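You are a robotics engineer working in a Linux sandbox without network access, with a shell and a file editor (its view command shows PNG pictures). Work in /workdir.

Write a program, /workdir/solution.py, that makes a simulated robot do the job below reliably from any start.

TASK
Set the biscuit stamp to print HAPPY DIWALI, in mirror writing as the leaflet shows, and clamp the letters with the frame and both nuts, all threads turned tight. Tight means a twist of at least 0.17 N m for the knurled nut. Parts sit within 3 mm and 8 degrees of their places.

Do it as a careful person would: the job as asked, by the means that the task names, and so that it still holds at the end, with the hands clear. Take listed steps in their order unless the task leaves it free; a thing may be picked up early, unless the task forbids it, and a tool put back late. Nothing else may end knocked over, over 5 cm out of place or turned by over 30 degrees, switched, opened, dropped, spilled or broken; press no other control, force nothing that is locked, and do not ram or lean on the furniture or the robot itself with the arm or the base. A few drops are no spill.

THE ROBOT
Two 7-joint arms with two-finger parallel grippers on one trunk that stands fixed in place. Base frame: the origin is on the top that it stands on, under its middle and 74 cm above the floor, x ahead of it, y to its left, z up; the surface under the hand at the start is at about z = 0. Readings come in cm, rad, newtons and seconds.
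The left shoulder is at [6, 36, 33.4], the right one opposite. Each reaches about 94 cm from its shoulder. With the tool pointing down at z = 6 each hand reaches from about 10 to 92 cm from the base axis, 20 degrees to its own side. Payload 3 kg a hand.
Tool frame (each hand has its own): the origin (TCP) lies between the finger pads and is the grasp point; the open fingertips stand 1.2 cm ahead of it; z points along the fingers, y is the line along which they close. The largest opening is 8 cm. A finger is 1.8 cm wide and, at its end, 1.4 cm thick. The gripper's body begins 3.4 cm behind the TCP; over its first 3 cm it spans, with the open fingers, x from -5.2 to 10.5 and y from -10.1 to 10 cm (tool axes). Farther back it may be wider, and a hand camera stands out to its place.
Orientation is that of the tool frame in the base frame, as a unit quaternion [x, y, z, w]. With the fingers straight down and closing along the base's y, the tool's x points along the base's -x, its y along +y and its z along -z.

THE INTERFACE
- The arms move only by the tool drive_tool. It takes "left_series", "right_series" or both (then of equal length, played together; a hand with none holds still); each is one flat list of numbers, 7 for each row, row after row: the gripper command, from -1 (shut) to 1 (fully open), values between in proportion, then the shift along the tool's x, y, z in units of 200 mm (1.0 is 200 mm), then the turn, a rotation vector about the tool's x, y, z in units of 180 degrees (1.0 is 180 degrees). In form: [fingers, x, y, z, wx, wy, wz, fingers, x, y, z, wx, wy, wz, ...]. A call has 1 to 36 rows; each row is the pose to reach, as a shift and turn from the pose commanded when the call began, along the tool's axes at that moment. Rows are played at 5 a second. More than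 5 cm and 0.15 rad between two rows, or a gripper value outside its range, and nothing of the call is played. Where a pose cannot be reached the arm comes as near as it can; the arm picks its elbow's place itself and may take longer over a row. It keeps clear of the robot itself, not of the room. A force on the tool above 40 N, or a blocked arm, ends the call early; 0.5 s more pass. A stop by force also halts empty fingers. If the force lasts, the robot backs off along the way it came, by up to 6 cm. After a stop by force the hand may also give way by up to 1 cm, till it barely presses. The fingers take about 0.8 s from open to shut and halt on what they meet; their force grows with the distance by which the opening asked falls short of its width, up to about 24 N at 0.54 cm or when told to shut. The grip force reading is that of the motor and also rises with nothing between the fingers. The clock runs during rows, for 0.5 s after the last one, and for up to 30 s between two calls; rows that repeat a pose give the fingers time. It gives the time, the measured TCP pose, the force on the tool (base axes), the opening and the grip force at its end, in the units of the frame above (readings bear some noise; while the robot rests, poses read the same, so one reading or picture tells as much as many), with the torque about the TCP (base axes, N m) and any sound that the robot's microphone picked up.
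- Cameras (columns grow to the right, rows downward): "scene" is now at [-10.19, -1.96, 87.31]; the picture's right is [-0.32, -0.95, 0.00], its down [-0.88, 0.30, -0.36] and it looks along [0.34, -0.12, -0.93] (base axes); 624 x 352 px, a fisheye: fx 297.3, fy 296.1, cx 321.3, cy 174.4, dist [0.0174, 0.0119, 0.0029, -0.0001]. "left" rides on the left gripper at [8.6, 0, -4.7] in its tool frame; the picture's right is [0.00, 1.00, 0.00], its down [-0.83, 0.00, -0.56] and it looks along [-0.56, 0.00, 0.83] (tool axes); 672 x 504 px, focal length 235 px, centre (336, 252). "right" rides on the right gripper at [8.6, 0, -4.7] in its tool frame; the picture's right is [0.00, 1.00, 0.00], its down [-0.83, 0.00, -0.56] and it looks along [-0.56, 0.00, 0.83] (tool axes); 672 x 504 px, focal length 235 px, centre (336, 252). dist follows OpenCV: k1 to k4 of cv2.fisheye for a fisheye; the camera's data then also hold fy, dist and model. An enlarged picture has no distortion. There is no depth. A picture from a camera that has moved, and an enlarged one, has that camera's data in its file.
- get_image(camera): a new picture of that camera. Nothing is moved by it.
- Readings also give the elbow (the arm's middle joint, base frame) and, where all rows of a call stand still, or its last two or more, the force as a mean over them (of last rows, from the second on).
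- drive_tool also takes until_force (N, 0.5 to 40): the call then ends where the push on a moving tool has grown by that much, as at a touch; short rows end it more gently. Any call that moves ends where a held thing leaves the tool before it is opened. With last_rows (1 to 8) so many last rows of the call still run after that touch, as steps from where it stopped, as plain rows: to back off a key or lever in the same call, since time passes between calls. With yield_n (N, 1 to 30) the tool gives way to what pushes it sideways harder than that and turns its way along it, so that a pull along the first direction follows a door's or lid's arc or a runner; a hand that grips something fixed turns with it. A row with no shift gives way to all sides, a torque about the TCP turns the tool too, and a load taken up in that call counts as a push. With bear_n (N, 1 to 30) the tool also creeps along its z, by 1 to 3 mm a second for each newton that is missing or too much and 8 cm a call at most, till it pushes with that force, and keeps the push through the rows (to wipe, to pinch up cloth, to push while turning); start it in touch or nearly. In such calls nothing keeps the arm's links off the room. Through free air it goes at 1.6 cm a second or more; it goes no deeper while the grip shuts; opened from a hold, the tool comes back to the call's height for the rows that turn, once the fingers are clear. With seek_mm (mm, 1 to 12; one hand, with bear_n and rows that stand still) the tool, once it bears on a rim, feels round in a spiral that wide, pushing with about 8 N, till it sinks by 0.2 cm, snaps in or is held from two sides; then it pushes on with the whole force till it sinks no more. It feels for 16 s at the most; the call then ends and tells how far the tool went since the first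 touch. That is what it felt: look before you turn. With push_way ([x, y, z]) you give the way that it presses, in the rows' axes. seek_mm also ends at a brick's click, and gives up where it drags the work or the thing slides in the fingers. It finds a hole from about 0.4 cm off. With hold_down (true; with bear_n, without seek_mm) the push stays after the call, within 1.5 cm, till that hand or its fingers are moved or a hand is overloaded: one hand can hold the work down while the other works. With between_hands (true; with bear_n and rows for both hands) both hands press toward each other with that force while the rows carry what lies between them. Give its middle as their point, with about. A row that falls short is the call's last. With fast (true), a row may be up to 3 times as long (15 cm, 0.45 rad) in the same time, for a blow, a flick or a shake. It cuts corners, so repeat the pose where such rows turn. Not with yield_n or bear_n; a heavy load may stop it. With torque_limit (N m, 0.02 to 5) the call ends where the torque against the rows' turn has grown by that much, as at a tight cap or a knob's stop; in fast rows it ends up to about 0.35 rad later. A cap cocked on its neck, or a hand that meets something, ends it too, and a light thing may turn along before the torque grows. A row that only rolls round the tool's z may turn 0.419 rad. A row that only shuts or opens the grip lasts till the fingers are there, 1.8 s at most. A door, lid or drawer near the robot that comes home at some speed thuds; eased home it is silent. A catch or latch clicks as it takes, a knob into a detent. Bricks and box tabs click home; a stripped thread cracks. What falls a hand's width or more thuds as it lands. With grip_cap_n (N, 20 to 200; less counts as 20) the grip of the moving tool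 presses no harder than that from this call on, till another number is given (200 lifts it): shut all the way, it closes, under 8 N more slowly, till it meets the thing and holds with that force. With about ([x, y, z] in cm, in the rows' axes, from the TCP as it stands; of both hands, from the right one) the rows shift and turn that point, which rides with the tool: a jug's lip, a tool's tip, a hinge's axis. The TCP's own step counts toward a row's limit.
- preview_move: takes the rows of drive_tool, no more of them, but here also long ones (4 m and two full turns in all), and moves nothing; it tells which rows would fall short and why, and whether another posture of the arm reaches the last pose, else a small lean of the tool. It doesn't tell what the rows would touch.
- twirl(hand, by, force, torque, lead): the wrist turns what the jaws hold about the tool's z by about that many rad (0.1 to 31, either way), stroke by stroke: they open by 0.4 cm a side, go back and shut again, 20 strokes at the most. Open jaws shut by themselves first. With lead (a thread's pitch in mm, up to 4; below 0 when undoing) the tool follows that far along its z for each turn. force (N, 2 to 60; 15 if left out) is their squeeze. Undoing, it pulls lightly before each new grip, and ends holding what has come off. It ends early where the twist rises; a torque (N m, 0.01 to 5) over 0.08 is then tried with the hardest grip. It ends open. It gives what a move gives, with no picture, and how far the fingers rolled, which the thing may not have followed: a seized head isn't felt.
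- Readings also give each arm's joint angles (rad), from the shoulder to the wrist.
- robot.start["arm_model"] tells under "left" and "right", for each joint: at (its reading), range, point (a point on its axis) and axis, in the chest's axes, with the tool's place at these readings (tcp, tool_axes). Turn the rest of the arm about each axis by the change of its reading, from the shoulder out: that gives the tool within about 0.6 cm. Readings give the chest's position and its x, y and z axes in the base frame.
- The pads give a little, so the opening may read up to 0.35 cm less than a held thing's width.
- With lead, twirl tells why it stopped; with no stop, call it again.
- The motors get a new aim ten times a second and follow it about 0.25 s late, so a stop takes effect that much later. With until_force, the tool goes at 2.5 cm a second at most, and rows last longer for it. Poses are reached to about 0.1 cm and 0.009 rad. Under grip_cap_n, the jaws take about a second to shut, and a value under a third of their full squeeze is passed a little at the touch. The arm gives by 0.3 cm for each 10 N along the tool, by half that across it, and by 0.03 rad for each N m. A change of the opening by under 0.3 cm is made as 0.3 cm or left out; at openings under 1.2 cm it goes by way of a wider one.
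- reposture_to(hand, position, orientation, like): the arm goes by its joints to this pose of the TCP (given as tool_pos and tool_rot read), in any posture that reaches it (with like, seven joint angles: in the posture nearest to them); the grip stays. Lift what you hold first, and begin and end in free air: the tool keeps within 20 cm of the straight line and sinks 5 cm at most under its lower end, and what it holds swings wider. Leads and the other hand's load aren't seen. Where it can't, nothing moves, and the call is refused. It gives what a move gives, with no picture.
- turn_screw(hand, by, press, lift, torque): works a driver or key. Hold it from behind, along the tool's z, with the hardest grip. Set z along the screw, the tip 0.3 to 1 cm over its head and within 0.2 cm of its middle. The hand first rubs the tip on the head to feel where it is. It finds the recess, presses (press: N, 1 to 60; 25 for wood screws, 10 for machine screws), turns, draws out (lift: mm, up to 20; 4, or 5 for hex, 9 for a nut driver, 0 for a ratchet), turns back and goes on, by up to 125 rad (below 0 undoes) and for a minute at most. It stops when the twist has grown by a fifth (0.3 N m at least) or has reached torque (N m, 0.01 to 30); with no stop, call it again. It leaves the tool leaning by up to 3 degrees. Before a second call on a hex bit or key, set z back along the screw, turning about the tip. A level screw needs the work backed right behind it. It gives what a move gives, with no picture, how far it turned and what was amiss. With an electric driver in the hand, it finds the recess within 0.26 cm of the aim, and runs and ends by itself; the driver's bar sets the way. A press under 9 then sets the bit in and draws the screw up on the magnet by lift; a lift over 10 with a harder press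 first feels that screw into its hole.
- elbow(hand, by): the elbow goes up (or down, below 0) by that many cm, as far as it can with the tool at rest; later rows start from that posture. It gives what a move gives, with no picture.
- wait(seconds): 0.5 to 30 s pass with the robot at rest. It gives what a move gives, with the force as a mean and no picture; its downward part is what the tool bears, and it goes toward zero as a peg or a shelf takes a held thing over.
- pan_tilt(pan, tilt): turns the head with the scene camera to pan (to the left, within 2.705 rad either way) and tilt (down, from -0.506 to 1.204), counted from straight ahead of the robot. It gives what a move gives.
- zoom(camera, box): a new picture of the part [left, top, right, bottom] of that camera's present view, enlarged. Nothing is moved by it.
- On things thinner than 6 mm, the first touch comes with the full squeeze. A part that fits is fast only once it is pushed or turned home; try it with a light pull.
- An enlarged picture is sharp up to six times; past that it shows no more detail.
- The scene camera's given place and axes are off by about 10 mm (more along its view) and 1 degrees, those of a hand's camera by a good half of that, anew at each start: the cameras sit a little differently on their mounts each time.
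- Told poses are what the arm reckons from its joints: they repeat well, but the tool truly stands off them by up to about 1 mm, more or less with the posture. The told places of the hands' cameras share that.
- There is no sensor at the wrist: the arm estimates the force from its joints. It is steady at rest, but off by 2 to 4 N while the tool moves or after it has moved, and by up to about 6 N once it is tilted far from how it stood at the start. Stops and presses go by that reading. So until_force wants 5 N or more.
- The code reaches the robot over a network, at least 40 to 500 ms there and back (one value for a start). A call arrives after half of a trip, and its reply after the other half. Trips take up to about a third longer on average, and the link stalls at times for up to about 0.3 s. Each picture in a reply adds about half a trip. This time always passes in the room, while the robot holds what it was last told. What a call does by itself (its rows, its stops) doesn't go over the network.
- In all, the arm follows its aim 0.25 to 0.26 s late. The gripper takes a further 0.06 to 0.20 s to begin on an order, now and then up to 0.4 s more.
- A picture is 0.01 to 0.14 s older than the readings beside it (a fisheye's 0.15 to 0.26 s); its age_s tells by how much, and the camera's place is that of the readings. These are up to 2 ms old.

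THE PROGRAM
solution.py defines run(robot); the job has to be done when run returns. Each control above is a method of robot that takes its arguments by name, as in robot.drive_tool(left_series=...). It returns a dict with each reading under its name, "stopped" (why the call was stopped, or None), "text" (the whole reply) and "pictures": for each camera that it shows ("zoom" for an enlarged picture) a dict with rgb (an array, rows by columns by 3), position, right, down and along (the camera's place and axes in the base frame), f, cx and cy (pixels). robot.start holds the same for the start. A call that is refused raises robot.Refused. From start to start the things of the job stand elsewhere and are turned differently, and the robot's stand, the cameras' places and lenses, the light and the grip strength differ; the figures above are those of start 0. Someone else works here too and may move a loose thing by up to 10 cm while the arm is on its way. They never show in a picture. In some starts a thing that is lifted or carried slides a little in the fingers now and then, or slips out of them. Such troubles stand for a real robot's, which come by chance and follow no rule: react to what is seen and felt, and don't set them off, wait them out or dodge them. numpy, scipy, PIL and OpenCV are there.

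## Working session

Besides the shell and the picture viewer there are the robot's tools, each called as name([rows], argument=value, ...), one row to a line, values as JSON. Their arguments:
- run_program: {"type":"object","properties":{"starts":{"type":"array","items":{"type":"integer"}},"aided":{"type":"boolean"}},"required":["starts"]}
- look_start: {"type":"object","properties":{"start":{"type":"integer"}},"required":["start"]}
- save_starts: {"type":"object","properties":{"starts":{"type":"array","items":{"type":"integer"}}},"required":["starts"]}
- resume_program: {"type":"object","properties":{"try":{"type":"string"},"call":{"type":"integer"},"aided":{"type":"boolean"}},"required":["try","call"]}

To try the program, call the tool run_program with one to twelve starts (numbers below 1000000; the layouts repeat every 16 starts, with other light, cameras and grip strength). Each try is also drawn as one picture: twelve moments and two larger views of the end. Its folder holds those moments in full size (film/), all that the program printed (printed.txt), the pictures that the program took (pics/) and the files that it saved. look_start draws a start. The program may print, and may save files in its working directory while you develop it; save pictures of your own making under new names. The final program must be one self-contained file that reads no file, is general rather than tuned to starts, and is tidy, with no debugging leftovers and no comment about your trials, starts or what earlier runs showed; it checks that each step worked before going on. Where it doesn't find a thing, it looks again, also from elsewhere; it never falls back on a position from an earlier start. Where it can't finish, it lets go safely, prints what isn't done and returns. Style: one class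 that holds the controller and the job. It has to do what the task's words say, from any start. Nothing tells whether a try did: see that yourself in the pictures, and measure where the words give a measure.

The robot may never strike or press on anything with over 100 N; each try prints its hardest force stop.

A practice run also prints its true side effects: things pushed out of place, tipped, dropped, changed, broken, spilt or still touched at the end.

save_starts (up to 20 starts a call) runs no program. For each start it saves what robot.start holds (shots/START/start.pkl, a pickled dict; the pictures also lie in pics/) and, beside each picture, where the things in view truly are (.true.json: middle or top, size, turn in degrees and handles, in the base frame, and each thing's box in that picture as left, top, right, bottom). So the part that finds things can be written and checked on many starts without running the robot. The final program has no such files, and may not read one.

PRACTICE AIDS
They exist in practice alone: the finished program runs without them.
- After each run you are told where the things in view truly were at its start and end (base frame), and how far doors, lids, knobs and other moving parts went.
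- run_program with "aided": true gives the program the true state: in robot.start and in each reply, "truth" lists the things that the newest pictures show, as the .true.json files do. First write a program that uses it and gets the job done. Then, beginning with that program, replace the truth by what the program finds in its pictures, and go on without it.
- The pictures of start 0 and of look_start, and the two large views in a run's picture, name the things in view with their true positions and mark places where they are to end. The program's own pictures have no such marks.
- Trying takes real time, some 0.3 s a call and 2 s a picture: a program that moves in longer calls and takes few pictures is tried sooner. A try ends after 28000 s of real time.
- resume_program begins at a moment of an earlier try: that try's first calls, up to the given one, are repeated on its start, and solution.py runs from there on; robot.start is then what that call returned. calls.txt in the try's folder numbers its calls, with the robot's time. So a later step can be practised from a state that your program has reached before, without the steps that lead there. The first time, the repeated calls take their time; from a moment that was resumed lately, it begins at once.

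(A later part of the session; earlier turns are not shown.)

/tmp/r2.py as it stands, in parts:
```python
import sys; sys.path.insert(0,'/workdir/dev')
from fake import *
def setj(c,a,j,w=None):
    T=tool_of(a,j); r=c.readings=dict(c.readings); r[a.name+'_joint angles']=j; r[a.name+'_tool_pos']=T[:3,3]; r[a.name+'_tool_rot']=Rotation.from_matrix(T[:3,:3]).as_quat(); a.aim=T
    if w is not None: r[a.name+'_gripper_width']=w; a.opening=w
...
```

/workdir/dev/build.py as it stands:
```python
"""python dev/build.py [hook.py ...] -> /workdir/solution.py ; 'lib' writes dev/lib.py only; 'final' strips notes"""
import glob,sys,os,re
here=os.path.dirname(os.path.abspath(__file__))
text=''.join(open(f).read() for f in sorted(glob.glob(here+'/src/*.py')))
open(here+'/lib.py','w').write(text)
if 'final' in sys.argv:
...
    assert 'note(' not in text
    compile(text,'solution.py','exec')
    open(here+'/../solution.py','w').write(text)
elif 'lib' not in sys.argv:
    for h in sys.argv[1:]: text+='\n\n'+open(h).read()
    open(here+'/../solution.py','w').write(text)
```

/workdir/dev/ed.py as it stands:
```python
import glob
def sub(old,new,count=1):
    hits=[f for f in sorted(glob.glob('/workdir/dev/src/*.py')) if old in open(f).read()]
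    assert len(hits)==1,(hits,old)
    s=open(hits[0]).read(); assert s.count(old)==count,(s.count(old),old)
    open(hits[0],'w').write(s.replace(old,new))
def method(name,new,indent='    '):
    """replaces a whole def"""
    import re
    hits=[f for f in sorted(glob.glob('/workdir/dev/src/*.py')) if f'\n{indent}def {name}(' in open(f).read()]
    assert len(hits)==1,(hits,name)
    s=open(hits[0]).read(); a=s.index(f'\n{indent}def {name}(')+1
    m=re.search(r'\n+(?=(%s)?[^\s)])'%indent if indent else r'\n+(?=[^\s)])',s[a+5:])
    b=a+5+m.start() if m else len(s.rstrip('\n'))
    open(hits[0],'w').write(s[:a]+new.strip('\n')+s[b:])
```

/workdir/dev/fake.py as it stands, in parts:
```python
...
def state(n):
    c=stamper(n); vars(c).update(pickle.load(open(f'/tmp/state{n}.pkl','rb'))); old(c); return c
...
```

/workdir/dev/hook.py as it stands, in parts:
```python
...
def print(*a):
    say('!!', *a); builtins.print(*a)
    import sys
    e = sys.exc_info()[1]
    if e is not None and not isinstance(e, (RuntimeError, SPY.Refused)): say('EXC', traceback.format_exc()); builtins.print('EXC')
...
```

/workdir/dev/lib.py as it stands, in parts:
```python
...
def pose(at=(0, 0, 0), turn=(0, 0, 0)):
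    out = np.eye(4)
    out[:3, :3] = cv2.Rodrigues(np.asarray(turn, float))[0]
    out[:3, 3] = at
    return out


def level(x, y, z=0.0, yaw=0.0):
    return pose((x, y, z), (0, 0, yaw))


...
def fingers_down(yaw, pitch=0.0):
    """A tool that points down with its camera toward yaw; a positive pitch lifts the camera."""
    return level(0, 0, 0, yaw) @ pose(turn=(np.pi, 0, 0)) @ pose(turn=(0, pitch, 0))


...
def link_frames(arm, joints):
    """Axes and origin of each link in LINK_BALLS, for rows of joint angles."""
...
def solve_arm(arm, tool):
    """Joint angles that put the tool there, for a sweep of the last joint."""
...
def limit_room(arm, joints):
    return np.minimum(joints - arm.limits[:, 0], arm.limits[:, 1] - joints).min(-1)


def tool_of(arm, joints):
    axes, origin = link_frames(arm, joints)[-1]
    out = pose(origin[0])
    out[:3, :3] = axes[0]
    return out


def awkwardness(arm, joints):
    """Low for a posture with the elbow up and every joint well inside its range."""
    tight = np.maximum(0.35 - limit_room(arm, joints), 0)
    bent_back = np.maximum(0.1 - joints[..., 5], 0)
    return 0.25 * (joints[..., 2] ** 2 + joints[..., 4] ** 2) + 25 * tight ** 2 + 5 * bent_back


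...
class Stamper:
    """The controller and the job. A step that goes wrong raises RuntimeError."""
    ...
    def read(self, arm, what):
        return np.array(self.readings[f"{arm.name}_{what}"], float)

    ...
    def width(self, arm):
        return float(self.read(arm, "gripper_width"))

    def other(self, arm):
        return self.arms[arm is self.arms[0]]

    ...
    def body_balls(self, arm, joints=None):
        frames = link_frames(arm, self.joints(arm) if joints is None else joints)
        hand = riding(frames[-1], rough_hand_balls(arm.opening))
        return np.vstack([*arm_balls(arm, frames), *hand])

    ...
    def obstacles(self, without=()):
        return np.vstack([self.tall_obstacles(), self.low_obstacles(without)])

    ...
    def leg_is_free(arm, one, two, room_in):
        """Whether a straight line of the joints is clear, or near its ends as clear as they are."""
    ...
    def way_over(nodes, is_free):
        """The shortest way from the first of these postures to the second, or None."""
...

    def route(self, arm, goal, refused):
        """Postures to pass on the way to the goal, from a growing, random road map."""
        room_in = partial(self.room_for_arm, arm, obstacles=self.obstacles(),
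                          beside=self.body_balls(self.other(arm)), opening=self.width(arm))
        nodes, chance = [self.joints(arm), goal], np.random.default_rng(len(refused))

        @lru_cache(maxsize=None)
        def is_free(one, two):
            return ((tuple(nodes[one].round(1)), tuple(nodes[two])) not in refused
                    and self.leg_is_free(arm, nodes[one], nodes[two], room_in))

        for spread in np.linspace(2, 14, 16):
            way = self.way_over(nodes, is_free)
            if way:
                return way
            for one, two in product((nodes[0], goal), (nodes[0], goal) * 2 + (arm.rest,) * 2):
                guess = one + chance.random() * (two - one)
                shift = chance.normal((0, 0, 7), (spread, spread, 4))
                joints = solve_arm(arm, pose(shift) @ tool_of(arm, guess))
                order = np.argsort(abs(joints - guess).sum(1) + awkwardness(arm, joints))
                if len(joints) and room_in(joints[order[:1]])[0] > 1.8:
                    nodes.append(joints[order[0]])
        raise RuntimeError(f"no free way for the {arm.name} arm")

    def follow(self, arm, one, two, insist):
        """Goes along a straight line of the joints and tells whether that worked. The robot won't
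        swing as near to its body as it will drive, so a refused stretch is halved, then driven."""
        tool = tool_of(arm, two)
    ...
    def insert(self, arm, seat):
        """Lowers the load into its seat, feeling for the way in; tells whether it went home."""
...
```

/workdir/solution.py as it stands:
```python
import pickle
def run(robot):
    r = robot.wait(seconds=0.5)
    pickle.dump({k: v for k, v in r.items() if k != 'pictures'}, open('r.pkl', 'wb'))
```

```bash
cd /workdir; cat > /tmp/ed5.py <<'EOF'
import sys; sys.path.insert(0,'/workdir/dev')
from ed import *
method('route','''
    def route(self, arm, goal, refused):
        """Postures to pass on the way to the goal, from a growing, random road map."""
        room_in = partial(self.room_for_arm, arm, obstacles=self.obstacles(),
                          beside=self.body_balls(self.other(arm)), opening=self.width(arm))
        nodes, chance = [self.joints(arm), goal], np.random.default_rng(len(refused))

        @lru_cache(maxsize=None)
        def is_free(one, two):
            return ((tuple(nodes[one].round(1)), tuple(nodes[two])) not in refused
                    and self.leg_is_free(arm, nodes[one], nodes[two], room_in))

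        for spread in np.linspace(2, 16, 18):
            way = self.way_over(nodes, is_free)
            if way:
                return way
            for one, two in product((nodes[0], goal), (nodes[0], goal) * 2 + (arm.rest,) * 2):
                guess = one + chance.random() * (two - one)
                shift = chance.normal((0, 0, 7), (spread, spread, 4))
                joints = solve_arm(arm, pose(shift) @ tool_of(arm, guess))
                joints = joints[np.argsort(abs(joints - guess).sum(1))[:1]]
                if spread > 4:
                    joints = np.vstack([joints, guess + chance.normal(0, spread / 30, (2, 7))])
                nodes += [node for node in joints
                          if limit_room(arm, node) > 0.05 and room_in(node)[0] > 1.8]
        raise RuntimeError(f"no free way for the {arm.name} arm")
''')
sub('''                joints = joints[np.argsort(abs(joints - guess).sum(1))[:1]]
''','''                unfit = abs(joints - guess).sum(1) + awkwardness(arm, joints)
                joints = joints[np.argsort(unfit)[:1]]
''')
EOF
python /tmp/ed5.py; time python /tmp/r2.py 150
```

```text
FAIL 1 57 right True [ 6.4  14.56  7.65] [-0.01 -1.56  1.85  2.2   1.06  1.   -1.93] -> [ 35.42 -11.28   8.85] [ 0.95  0.37  0.02  2.35 -0.69  1.21 -0.33] 2s
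FAIL 1 70 left False [ 24.2  -14.63   9.3 ] [ 2.75  1.54 -1.34  2.21  1.34  0.94  0.71] -> [42. 36. 50.] [-0.02 -0.62  0.01  2.23  0.01  1.53 -0.01] 0s
FAIL 1 115 right False [ 30.47 -45.2    6.24] [ 2.35  1.57 -0.76  2.93  1.46  0.91 -1.89] -> [ 42. -36.  50.] [-0.02 -0.62  0.01  2.23  0.01  1.53 -0.01] 0s
FAIL 1 140 left False [34.51 -9.21  6.58] [ 0.45  0.84  0.81  1.85 -1.02  1.47 -3.37] -> [ 34.48 -30.92   6.33] [-2.5  -1.42 -1.95  1.34 -1.98  1.72 -0.93] 2s
FAIL 7 16 left False [22.22 11.93  9.54] [-0.09 -0.68  1.79  2.99  1.31  0.34  0.55] -> [ 7.15 -3.51  6.76] [1.16 0.59 0.24 2.08 0.2  1.4  0.27] 0s
FAIL 9 58 left False [31.44 25.27  9.98] [ 2.72  1.17 -1.23  2.98  1.28  0.73  1.03] -> [42. 36. 50.] [-0.02 -0.62  0.01  2.23  0.01  1.53 -0.01] 0s
FAIL 9 61 right False [ 22.92 -12.74   7.56] [-0.07 -1.11  2.34  2.88  2.1   0.14 -3.01] -> [11.63 13.4   6.39] [ 0.85  0.57  0.48  2.12  0.26  0.91 -2.45] 0s
FAIL 13 28 left False [24.99 16.87  7.06] [ 2.68  0.91 -0.63  2.89  1.83 -0.15 -2.69] -> [30.29 16.02  9.91] [ 0.82 -0.04 -0.06  2.84  2.63  0.19 -2.81] 0s
FAIL 13 97 right False [ 33.62 -30.2    6.38] [ 1.94  0.44 -1.26  2.95  1.05  0.32  1.19] -> [ 31.23 -22.65   6.84] [ 2.67  1.19 -0.73  2.88  2.02  0.16 -2.81] 2s
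FAIL 13 135 right True [23.15  6.92  7.34] [-0.31 -1.42  1.87  2.37  1.21  0.93  1.03] -> [ 42.   -35.99  50.  ] [-0.02 -0.61  0.01  2.23  0.01  1.53 -0.01] 1s
10 of 600 time [0.04 0.28 1.67 2.73] [  0 236 241  85  23   5]
real	1m17.954s
user	1m17.676s
sys	0m0.228s
```

```bash
cd /workdir; cat > /tmp/r3.py <<'EOF'
import sys; sys.path.insert(0,'/workdir/dev')
from fake import *
exec(open('/tmp/r2.py').read().split('rng=')[0].split('import *')[1])
orig=Stamper.leg_is_free
for n,k,j in ((1,0,[ 2.75,1.54,-1.34,2.21,1.34,0.94,0.71]),(1,1,[2.35,1.57,-0.76,2.93,1.46,0.91,-1.89]),(7,0,[-0.09,-0.68,1.79,2.99,1.31,0.34,0.55]),(9,1,[-0.07,-1.11,2.34,2.88,2.1,0.14,-3.01])):
    c=state(n)
    for a in c.arms:
        q=solve_arm(a,level(42,a.shoulder[1],50)@fingers_down(np.pi)); a.rest=q[awkwardness(a,q).argmin()]; setj(c,a,a.rest,3.0)
    a=c.arms[k]; j=np.array(j); setj(c,a,j); cnt=[0]; print('=====',link_frames(a,j)[2][1], awkwardness(a,j))
    def spy(arm,one,two,room_in):
        share=np.linspace(0,1,8+int(abs(two-one).max()*14))[:,None]; J=one+share*(two-one); P=link_frames(arm,J)[-1][1]
        ok=orig(arm,one,two,room_in); cnt[0]+=1
        if cnt[0]%12==1: print(ok,one[:2],two,P[-1],'dev%.0f'%np.linalg.norm(P-P[0]-share*(P[-1]-P[0]),axis=1).max(),'sink%.1f'%(min(P[0,2],P[-1,2])-P[:,2].min()),room_in(J)[:6])
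        return ok
    Stamper.leg_is_free=staticmethod(spy)
    try: print(len(c.route(a,a.rest,set())))
    except RuntimeError as e: print(e,cnt)
EOF
python /tmp/r3.py | cut -c1-170 | awk '/=====/{n=0} n++<12'
```

```text
===== [[-20.16  16.5   32.5 ]] 2.3098568899999985
False [2.75 1.54] [-0.02 -0.62  0.01  2.23  0.01  1.53 -0.01] [42. 36. 50.] dev22 sink9.3 [ 1.99  0.15 -1.71 -3.6  -5.5  -6.09]
False [2.75 1.54] [ 1.62  0.33 -0.8   2.46  0.56  1.07  0.55] [28.5   7.45  9.04] dev10 sink6.5 [ 1.99  0.42 -1.16 -2.78 -4.41 -6.06]
False [2.75 1.54] [-0.07 -0.5   0.02  1.91  0.01  1.73 -0.05] [43.55 37.35 58.53] dev25 sink9.4 [ 1.99  0.24 -1.53 -3.35 -5.1  -5.67]
False [2.75 1.54] [ 0.12 -0.4  -0.23  2.57  0.02  1.41 -0.1 ] [36.57 37.87 28.16] dev17 sink9.0 [ 1.99  0.02 -1.98 -4.   -6.03 -6.61]
False [2.75 1.54] [ 1.16  0.18 -0.58  2.14  0.47  1.43  0.43] [38.73  4.84 22.86] dev14 sink7.9 [ 1.99  0.41 -1.2  -2.84 -4.51 -5.92]
False [2.75 1.54] [-0.   -0.63  0.09  2.09  0.05  1.68  0.07] [40.08 31.49 55.49] dev24 sink9.7 [ 1.99  0.22 -1.58 -3.4  -5.21 -5.93]
False [2.75 1.54] [ 0.09 -1.01 -0.11  2.09 -0.13  1.24  0.15] [35.12 41.24 74.62] dev29 sink6.1 [ 1.99  0.26 -1.52 -3.36 -5.19 -5.87]
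False [2.75 1.54] [ 1.17  0.14 -0.61  2.2   0.46  1.41  0.39] [38.53  6.65 22.8 ] dev14 sink7.4 [ 1.99  0.39 -1.25 -2.92 -4.62 -6.09]
False [2.75 1.54] [-0.07 -0.34  0.08  2.27  0.07  1.22 -0.1 ] [50.82 34.39 39.46] dev22 sink11.4 [ 1.99  0.12 -1.76 -3.66 -5.57 -6.23]
False [2.75 1.54] [ 0.1  -0.77 -0.13  2.07  0.25  1.3   0.22] [42.86 34.4  67.7 ] dev27 sink7.0 [ 1.99  0.26 -1.52 -3.35 -5.16 -5.86]
False [2.75 1.54] [ 1.62  0.51 -0.67  2.18  0.86  0.85  0.91] [33.85 -8.58  8.94] dev10 sink8.5 [ 1.99  0.54 -0.93 -2.4  -3.89 -5.35]
===== [[-12.15  -9.52  27.46]] 2.1551049225000023
False [2.35 1.57] [-0.02 -0.62  0.01  2.23  0.01  1.53 -0.01] [ 42. -36.  50.] dev41 sink11.1 [ 1.03 -0.27 -1.8  -3.37 -4.29 -5.15]
False [2.35 1.57] [-0.05 -0.57  0.04  1.89  0.02  1.82 -0.01] [ 39.92 -35.29  61.13] dev45 sink12.6 [ 1.03 -0.33 -1.84 -3.43 -4.34 -5.46]
False [2.35 1.57] [ 1.22  0.94 -0.55  2.78  2.12 -0.32 -2.97] [ 28.29 -50.03   7.49] dev5 sink3.8 [ 1.03  0.05 -1.1  -2.49 -3.69 -4.48]
False [2.35 1.57] [ 0.09 -0.4  -0.18  2.64  0.03  1.41 -0.33] [ 34.27 -37.1   26.07] dev30 sink8.2 [ 1.03 -0.24 -1.84 -3.42 -4.34 -4.89]
False [2.35 1.57] [ 0.56 -0.23 -0.39  2.59  0.18  1.47 -0.65] [ 32.21 -26.74  23.06] dev26 sink8.4 [ 1.03 -0.24 -1.63 -3.16 -4.13 -5.72]
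False [2.35 1.57] [ 0.12 -0.83  0.01  2.25  0.16  1.55  0.13] [ 36.38 -28.59  56.24] dev41 sink11.1 [ 1.03 -0.23 -1.58 -3.08 -4.26 -5.97]
False [2.35 1.57] [-0.05 -0.6   0.05  1.97  0.03  1.76 -0.01] [ 40.08 -35.12  58.92] dev44 sink12.2 [ 1.03 -0.32 -1.85 -3.43 -4.33 -5.16]
False [2.35 1.57] [ 0.19 -0.33 -0.1   1.97  0.1   1.67 -0.17] [ 47.33 -30.69  49.46] dev42 sink12.6 [ 1.03 -0.31 -1.76 -3.33 -4.31 -5.14]
False [2.35 1.57] [-0.03 -0.73 -0.    2.25  0.21  2.04  0.16] [ 28.76 -32.08  50.93] dev38 sink10.5 [ 1.03 -0.29 -1.82 -3.39 -4.27 -5.62]
False [2.35 1.57] [-0.03 -0.71 -0.18  2.26 -0.12  1.59 -0.17] [ 37.71 -45.85  50.87] dev40 sink10.2 [ 1.03 -0.32 -1.84 -3.41 -4.27 -5.73]
False [2.35 1.57] [ 0.84  0.17  0.01  2.78  1.05  1.55 -0.76] [ 6.65 -8.49 16.04] dev22 sink9.4 [ 1.03 -0.03 -1.45 -2.93 -4.05 -5.32]
===== [[-14.46  26.07  56.84]] 3.527244922500003
False [-0.09 -0.68] [-0.02 -0.61  0.01  2.23  0.01  1.53 -0.01] [42. 36. 50.] dev20 sink0.0 [ 0.96  0.18 -0.35 -0.87 -1.63 -2.04]
False [-0.09 -0.68] [ 0.01 -0.57 -0.02  1.89 -0.01  1.82 -0.01] [39.92 36.71 61.13] dev25 sink0.0 [ 0.96 -0.15 -1.02 -1.58 -2.4  -3.04]
False [-0.09 -0.68] [-0.06 -0.42  0.82  2.37  0.41  0.97  0.39] [38.52  0.97 34.09] dev10 sink0.0 [ 0.96 -0.05 -0.9  -1.49 -2.07 -2.62]
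False [-0.09 -0.68] [-0.04 -0.59 -0.01  2.06 -0.    1.67 -0.05] [41.49 37.87 55.5 ] dev23 sink0.0 [ 0.96  0.03 -0.64 -1.21 -2.02 -2.51]
False [-0.09 -0.68] [-0.08 -0.47  0.79  2.17  0.38  1.23  0.43] [37.5  -0.57 42.96] dev13 sink0.0 [ 0.96 -0.38 -1.54 -2.33 -2.92 -3.63]
False [-0.09 -0.68] [ 0.12 -0.83  0.01  2.25  0.16  1.55  0.13] [36.38 28.58 56.24] dev18 sink0.0 [ 0.96  0.18 -0.39 -0.71 -1.48 -1.99]
False [-0.09 -0.68] [ 0.15 -0.66  0.15  2.64  0.49  1.21  0.49] [36.98 19.6  35.34] dev9 sink0.0 [ 0.96  0.57  0.37  0.15 -0.39 -0.68]
False [-0.09 -0.68] [ 0.09 -1.01 -0.11  2.09 -0.13  1.24  0.15] [35.12 41.24 74.63] dev26 sink0.0 [ 0.96  0.09 -0.57 -0.94 -1.74 -2.22]
False [-0.09 -0.68] [ 0.09 -0.72  0.39  2.17  0.5   1.36  0.37] [35.81  7.65 56.54] dev15 sink0.0 [ 0.96 -0.09 -0.96 -1.54 -2.16 -2.7 ]
False [-0.09 -0.68] [-0.03 -0.73 -0.    2.24  0.21  2.04  0.16] [28.75 32.09 50.94] dev17 sink0.0 [ 0.96  0.22 -0.25 -0.8  -1.59 -2.02]
False [-0.09 -0.68] [ 0.02 -0.75  0.19  2.51  0.31  1.11  0.31] [42.64 23.92 44.76] dev12 sink0.0 [ 0.96  0.45  0.15 -0.19 -0.87 -1.24]
===== [[-24.37 -27.93  42.31]] 3.403879922499999
False [-0.07 -1.11] [-0.02 -0.62  0.01  2.23  0.01  1.53 -0.01] [ 42. -36.  50.] dev32 sink0.0 [ 1.76  0.58 -0.58 -1.7  -2.79 -3.84]
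False [-0.07 -1.11] [ 0.03 -0.34 -0.04  1.65 -0.01  1.84 -0.01] [ 46.77 -36.81  63.3 ] dev45 sink0.8 [ 1.76  0.24 -1.25 -2.72 -4.16 -5.55]
False [-0.07 -1.11] [-0.02 -0.74 -0.12  2.23 -0.07  1.64 -0.17] [ 36.83 -42.43  53.12] dev33 sink0.0 [ 1.76  0.46 -0.81 -2.04 -3.22 -4.35]
False [-0.07 -1.11] [ 0.01 -0.68  0.42  2.18 -0.15  1.55 -0.05] [ 39.1  -22.01  52.88] dev29 sink0.4 [ 1.76  0.7  -0.35 -1.37 -2.37 -3.35]
False [-0.07 -1.11] [ 0.1  -0.85  0.08  2.45  0.09  1.23 -0.14] [ 40.21 -28.38  50.29] dev25 sink0.0 [ 1.76  0.7  -0.32 -1.31 -2.25 -3.15]
False [-0.07 -1.11] [-0.1  -0.48  0.    2.41 -0.17  1.39  0.22] [ 41.94 -42.79  37.52] dev30 sink0.0 [ 1.76  0.73 -0.26 -1.23 -2.16 -3.04]
False [-0.07 -1.11] [ 0.22 -0.61  0.44  2.34  0.78  0.93 -1.08] [37.98  0.45 50.46] dev21 sink0.0 [ 1.76  0.39 -0.94 -2.22 -3.44 -4.61]
False [-0.07 -1.11] [-0.03 -0.47  0.63  2.02  0.33  1.31 -0.29] [40.74 -2.18 51.76] dev29 sink0.8 [ 1.76  0.59 -0.57 -1.71 -2.84 -3.95]
False [-0.07 -1.11] [ 0.   -0.38  0.42  1.92  0.23  1.39 -0.37] [ 47.19 -10.66  54.91] dev34 sink0.7 [ 1.76  0.39 -0.97 -2.3  -3.61 -4.88]
False [-0.07 -1.11] [ 0.16 -0.19 -0.05  1.73 -0.01  1.6   0.11] [ 54.7  -30.89  54.75] dev45 sink0.6 [ 1.76  0.33 -1.08 -2.46 -3.81 -5.04]
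False [-0.07 -1.11] [-0.15 -0.19  0.1   1.73  0.02  1.61 -0.05] [ 54.91 -37.52  54.91] dev44 sink0.8 [ 1.76  0.28 -1.18 -2.62 -4.04 -5.42]
```

```bash
cd /workdir; ls; ls dev dev/src; wc -l dev/src/*.py; cat dev/build.py; cat dev/ed.py
```

```text
data
dev
pics
runs
shots
solution.py
start0
dev:
base.py
build.py
cal0.py
digest.py
dims.py
ed.py
exp1.py
exp2.py
exp3.py
exp4.py
exp5.py
exp6.py
exp7.py
fake.py
final_037.py
hook.py
kin.py
lib.py
mont.py
ortho.py
resume.py
src
src_035
vis.py

dev/src:
a_geometry.py
b_robot.py
c_parts.py
d_vision.py
e_motion.py
f_perceive.py
g_job.py
  151 dev/src/a_geometry.py
  144 dev/src/b_robot.py
  230 dev/src/c_parts.py
  294 dev/src/d_vision.py
  307 dev/src/e_motion.py
  346 dev/src/f_perceive.py
  462 dev/src/g_job.py
 1934 total
"""python dev/build.py [hook.py ...] -> /workdir/solution.py ; 'lib' writes dev/lib.py only; 'final' strips notes"""
import glob,sys,os,re
here=os.path.dirname(os.path.abspath(__file__))
text=''.join(open(f).read() for f in sorted(glob.glob(here+'/src/*.py')))
open(here+'/lib.py','w').write(text)
if 'final' in sys.argv:
    text=text.replace('def note(*what):\n    pass\n\n\n','')
    text=re.sub(r'(?m)^ *note\(.*\n','',text)
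    assert 'note(' not in text
    compile(text,'solution.py','exec')
    open(here+'/../solution.py','w').write(text)
elif 'lib' not in sys.argv:
    for h in sys.argv[1:]: text+='\n\n'+open(h).read()
    open(here+'/../solution.py','w').write(text)
import glob
def sub(old,new,count=1):
    hits=[f for f in sorted(glob.glob('/workdir/dev/src/*.py')) if old in open(f).read()]
    assert len(hits)==1,(hits,old)
    s=open(hits[0]).read(); assert s.count(old)==count,(s.count(old),old)
    open(hits[0],'w').write(s.replace(old,new))
def method(name,new,indent='    '):
    """replaces a whole def"""
    import re
    hits=[f for f in sorted(glob.glob('/workdir/dev/src/*.py')) if f'\n{indent}def {name}(' in open(f).read()]
    assert len(hits)==1,(hits,name)
    s=open(hits[0]).read(); a=s.index(f'\n{indent}def {name}(')+1
    m=re.search(r'\n+(?=(%s)?[^\s)])'%indent if indent else r'\n+(?=[^\s)])',s[a+5:])
    b=a+5+m.start() if m else len(s.rstrip('\n'))
    open(hits[0],'w').write(s[:a]+new.strip('\n')+s[b:])
```

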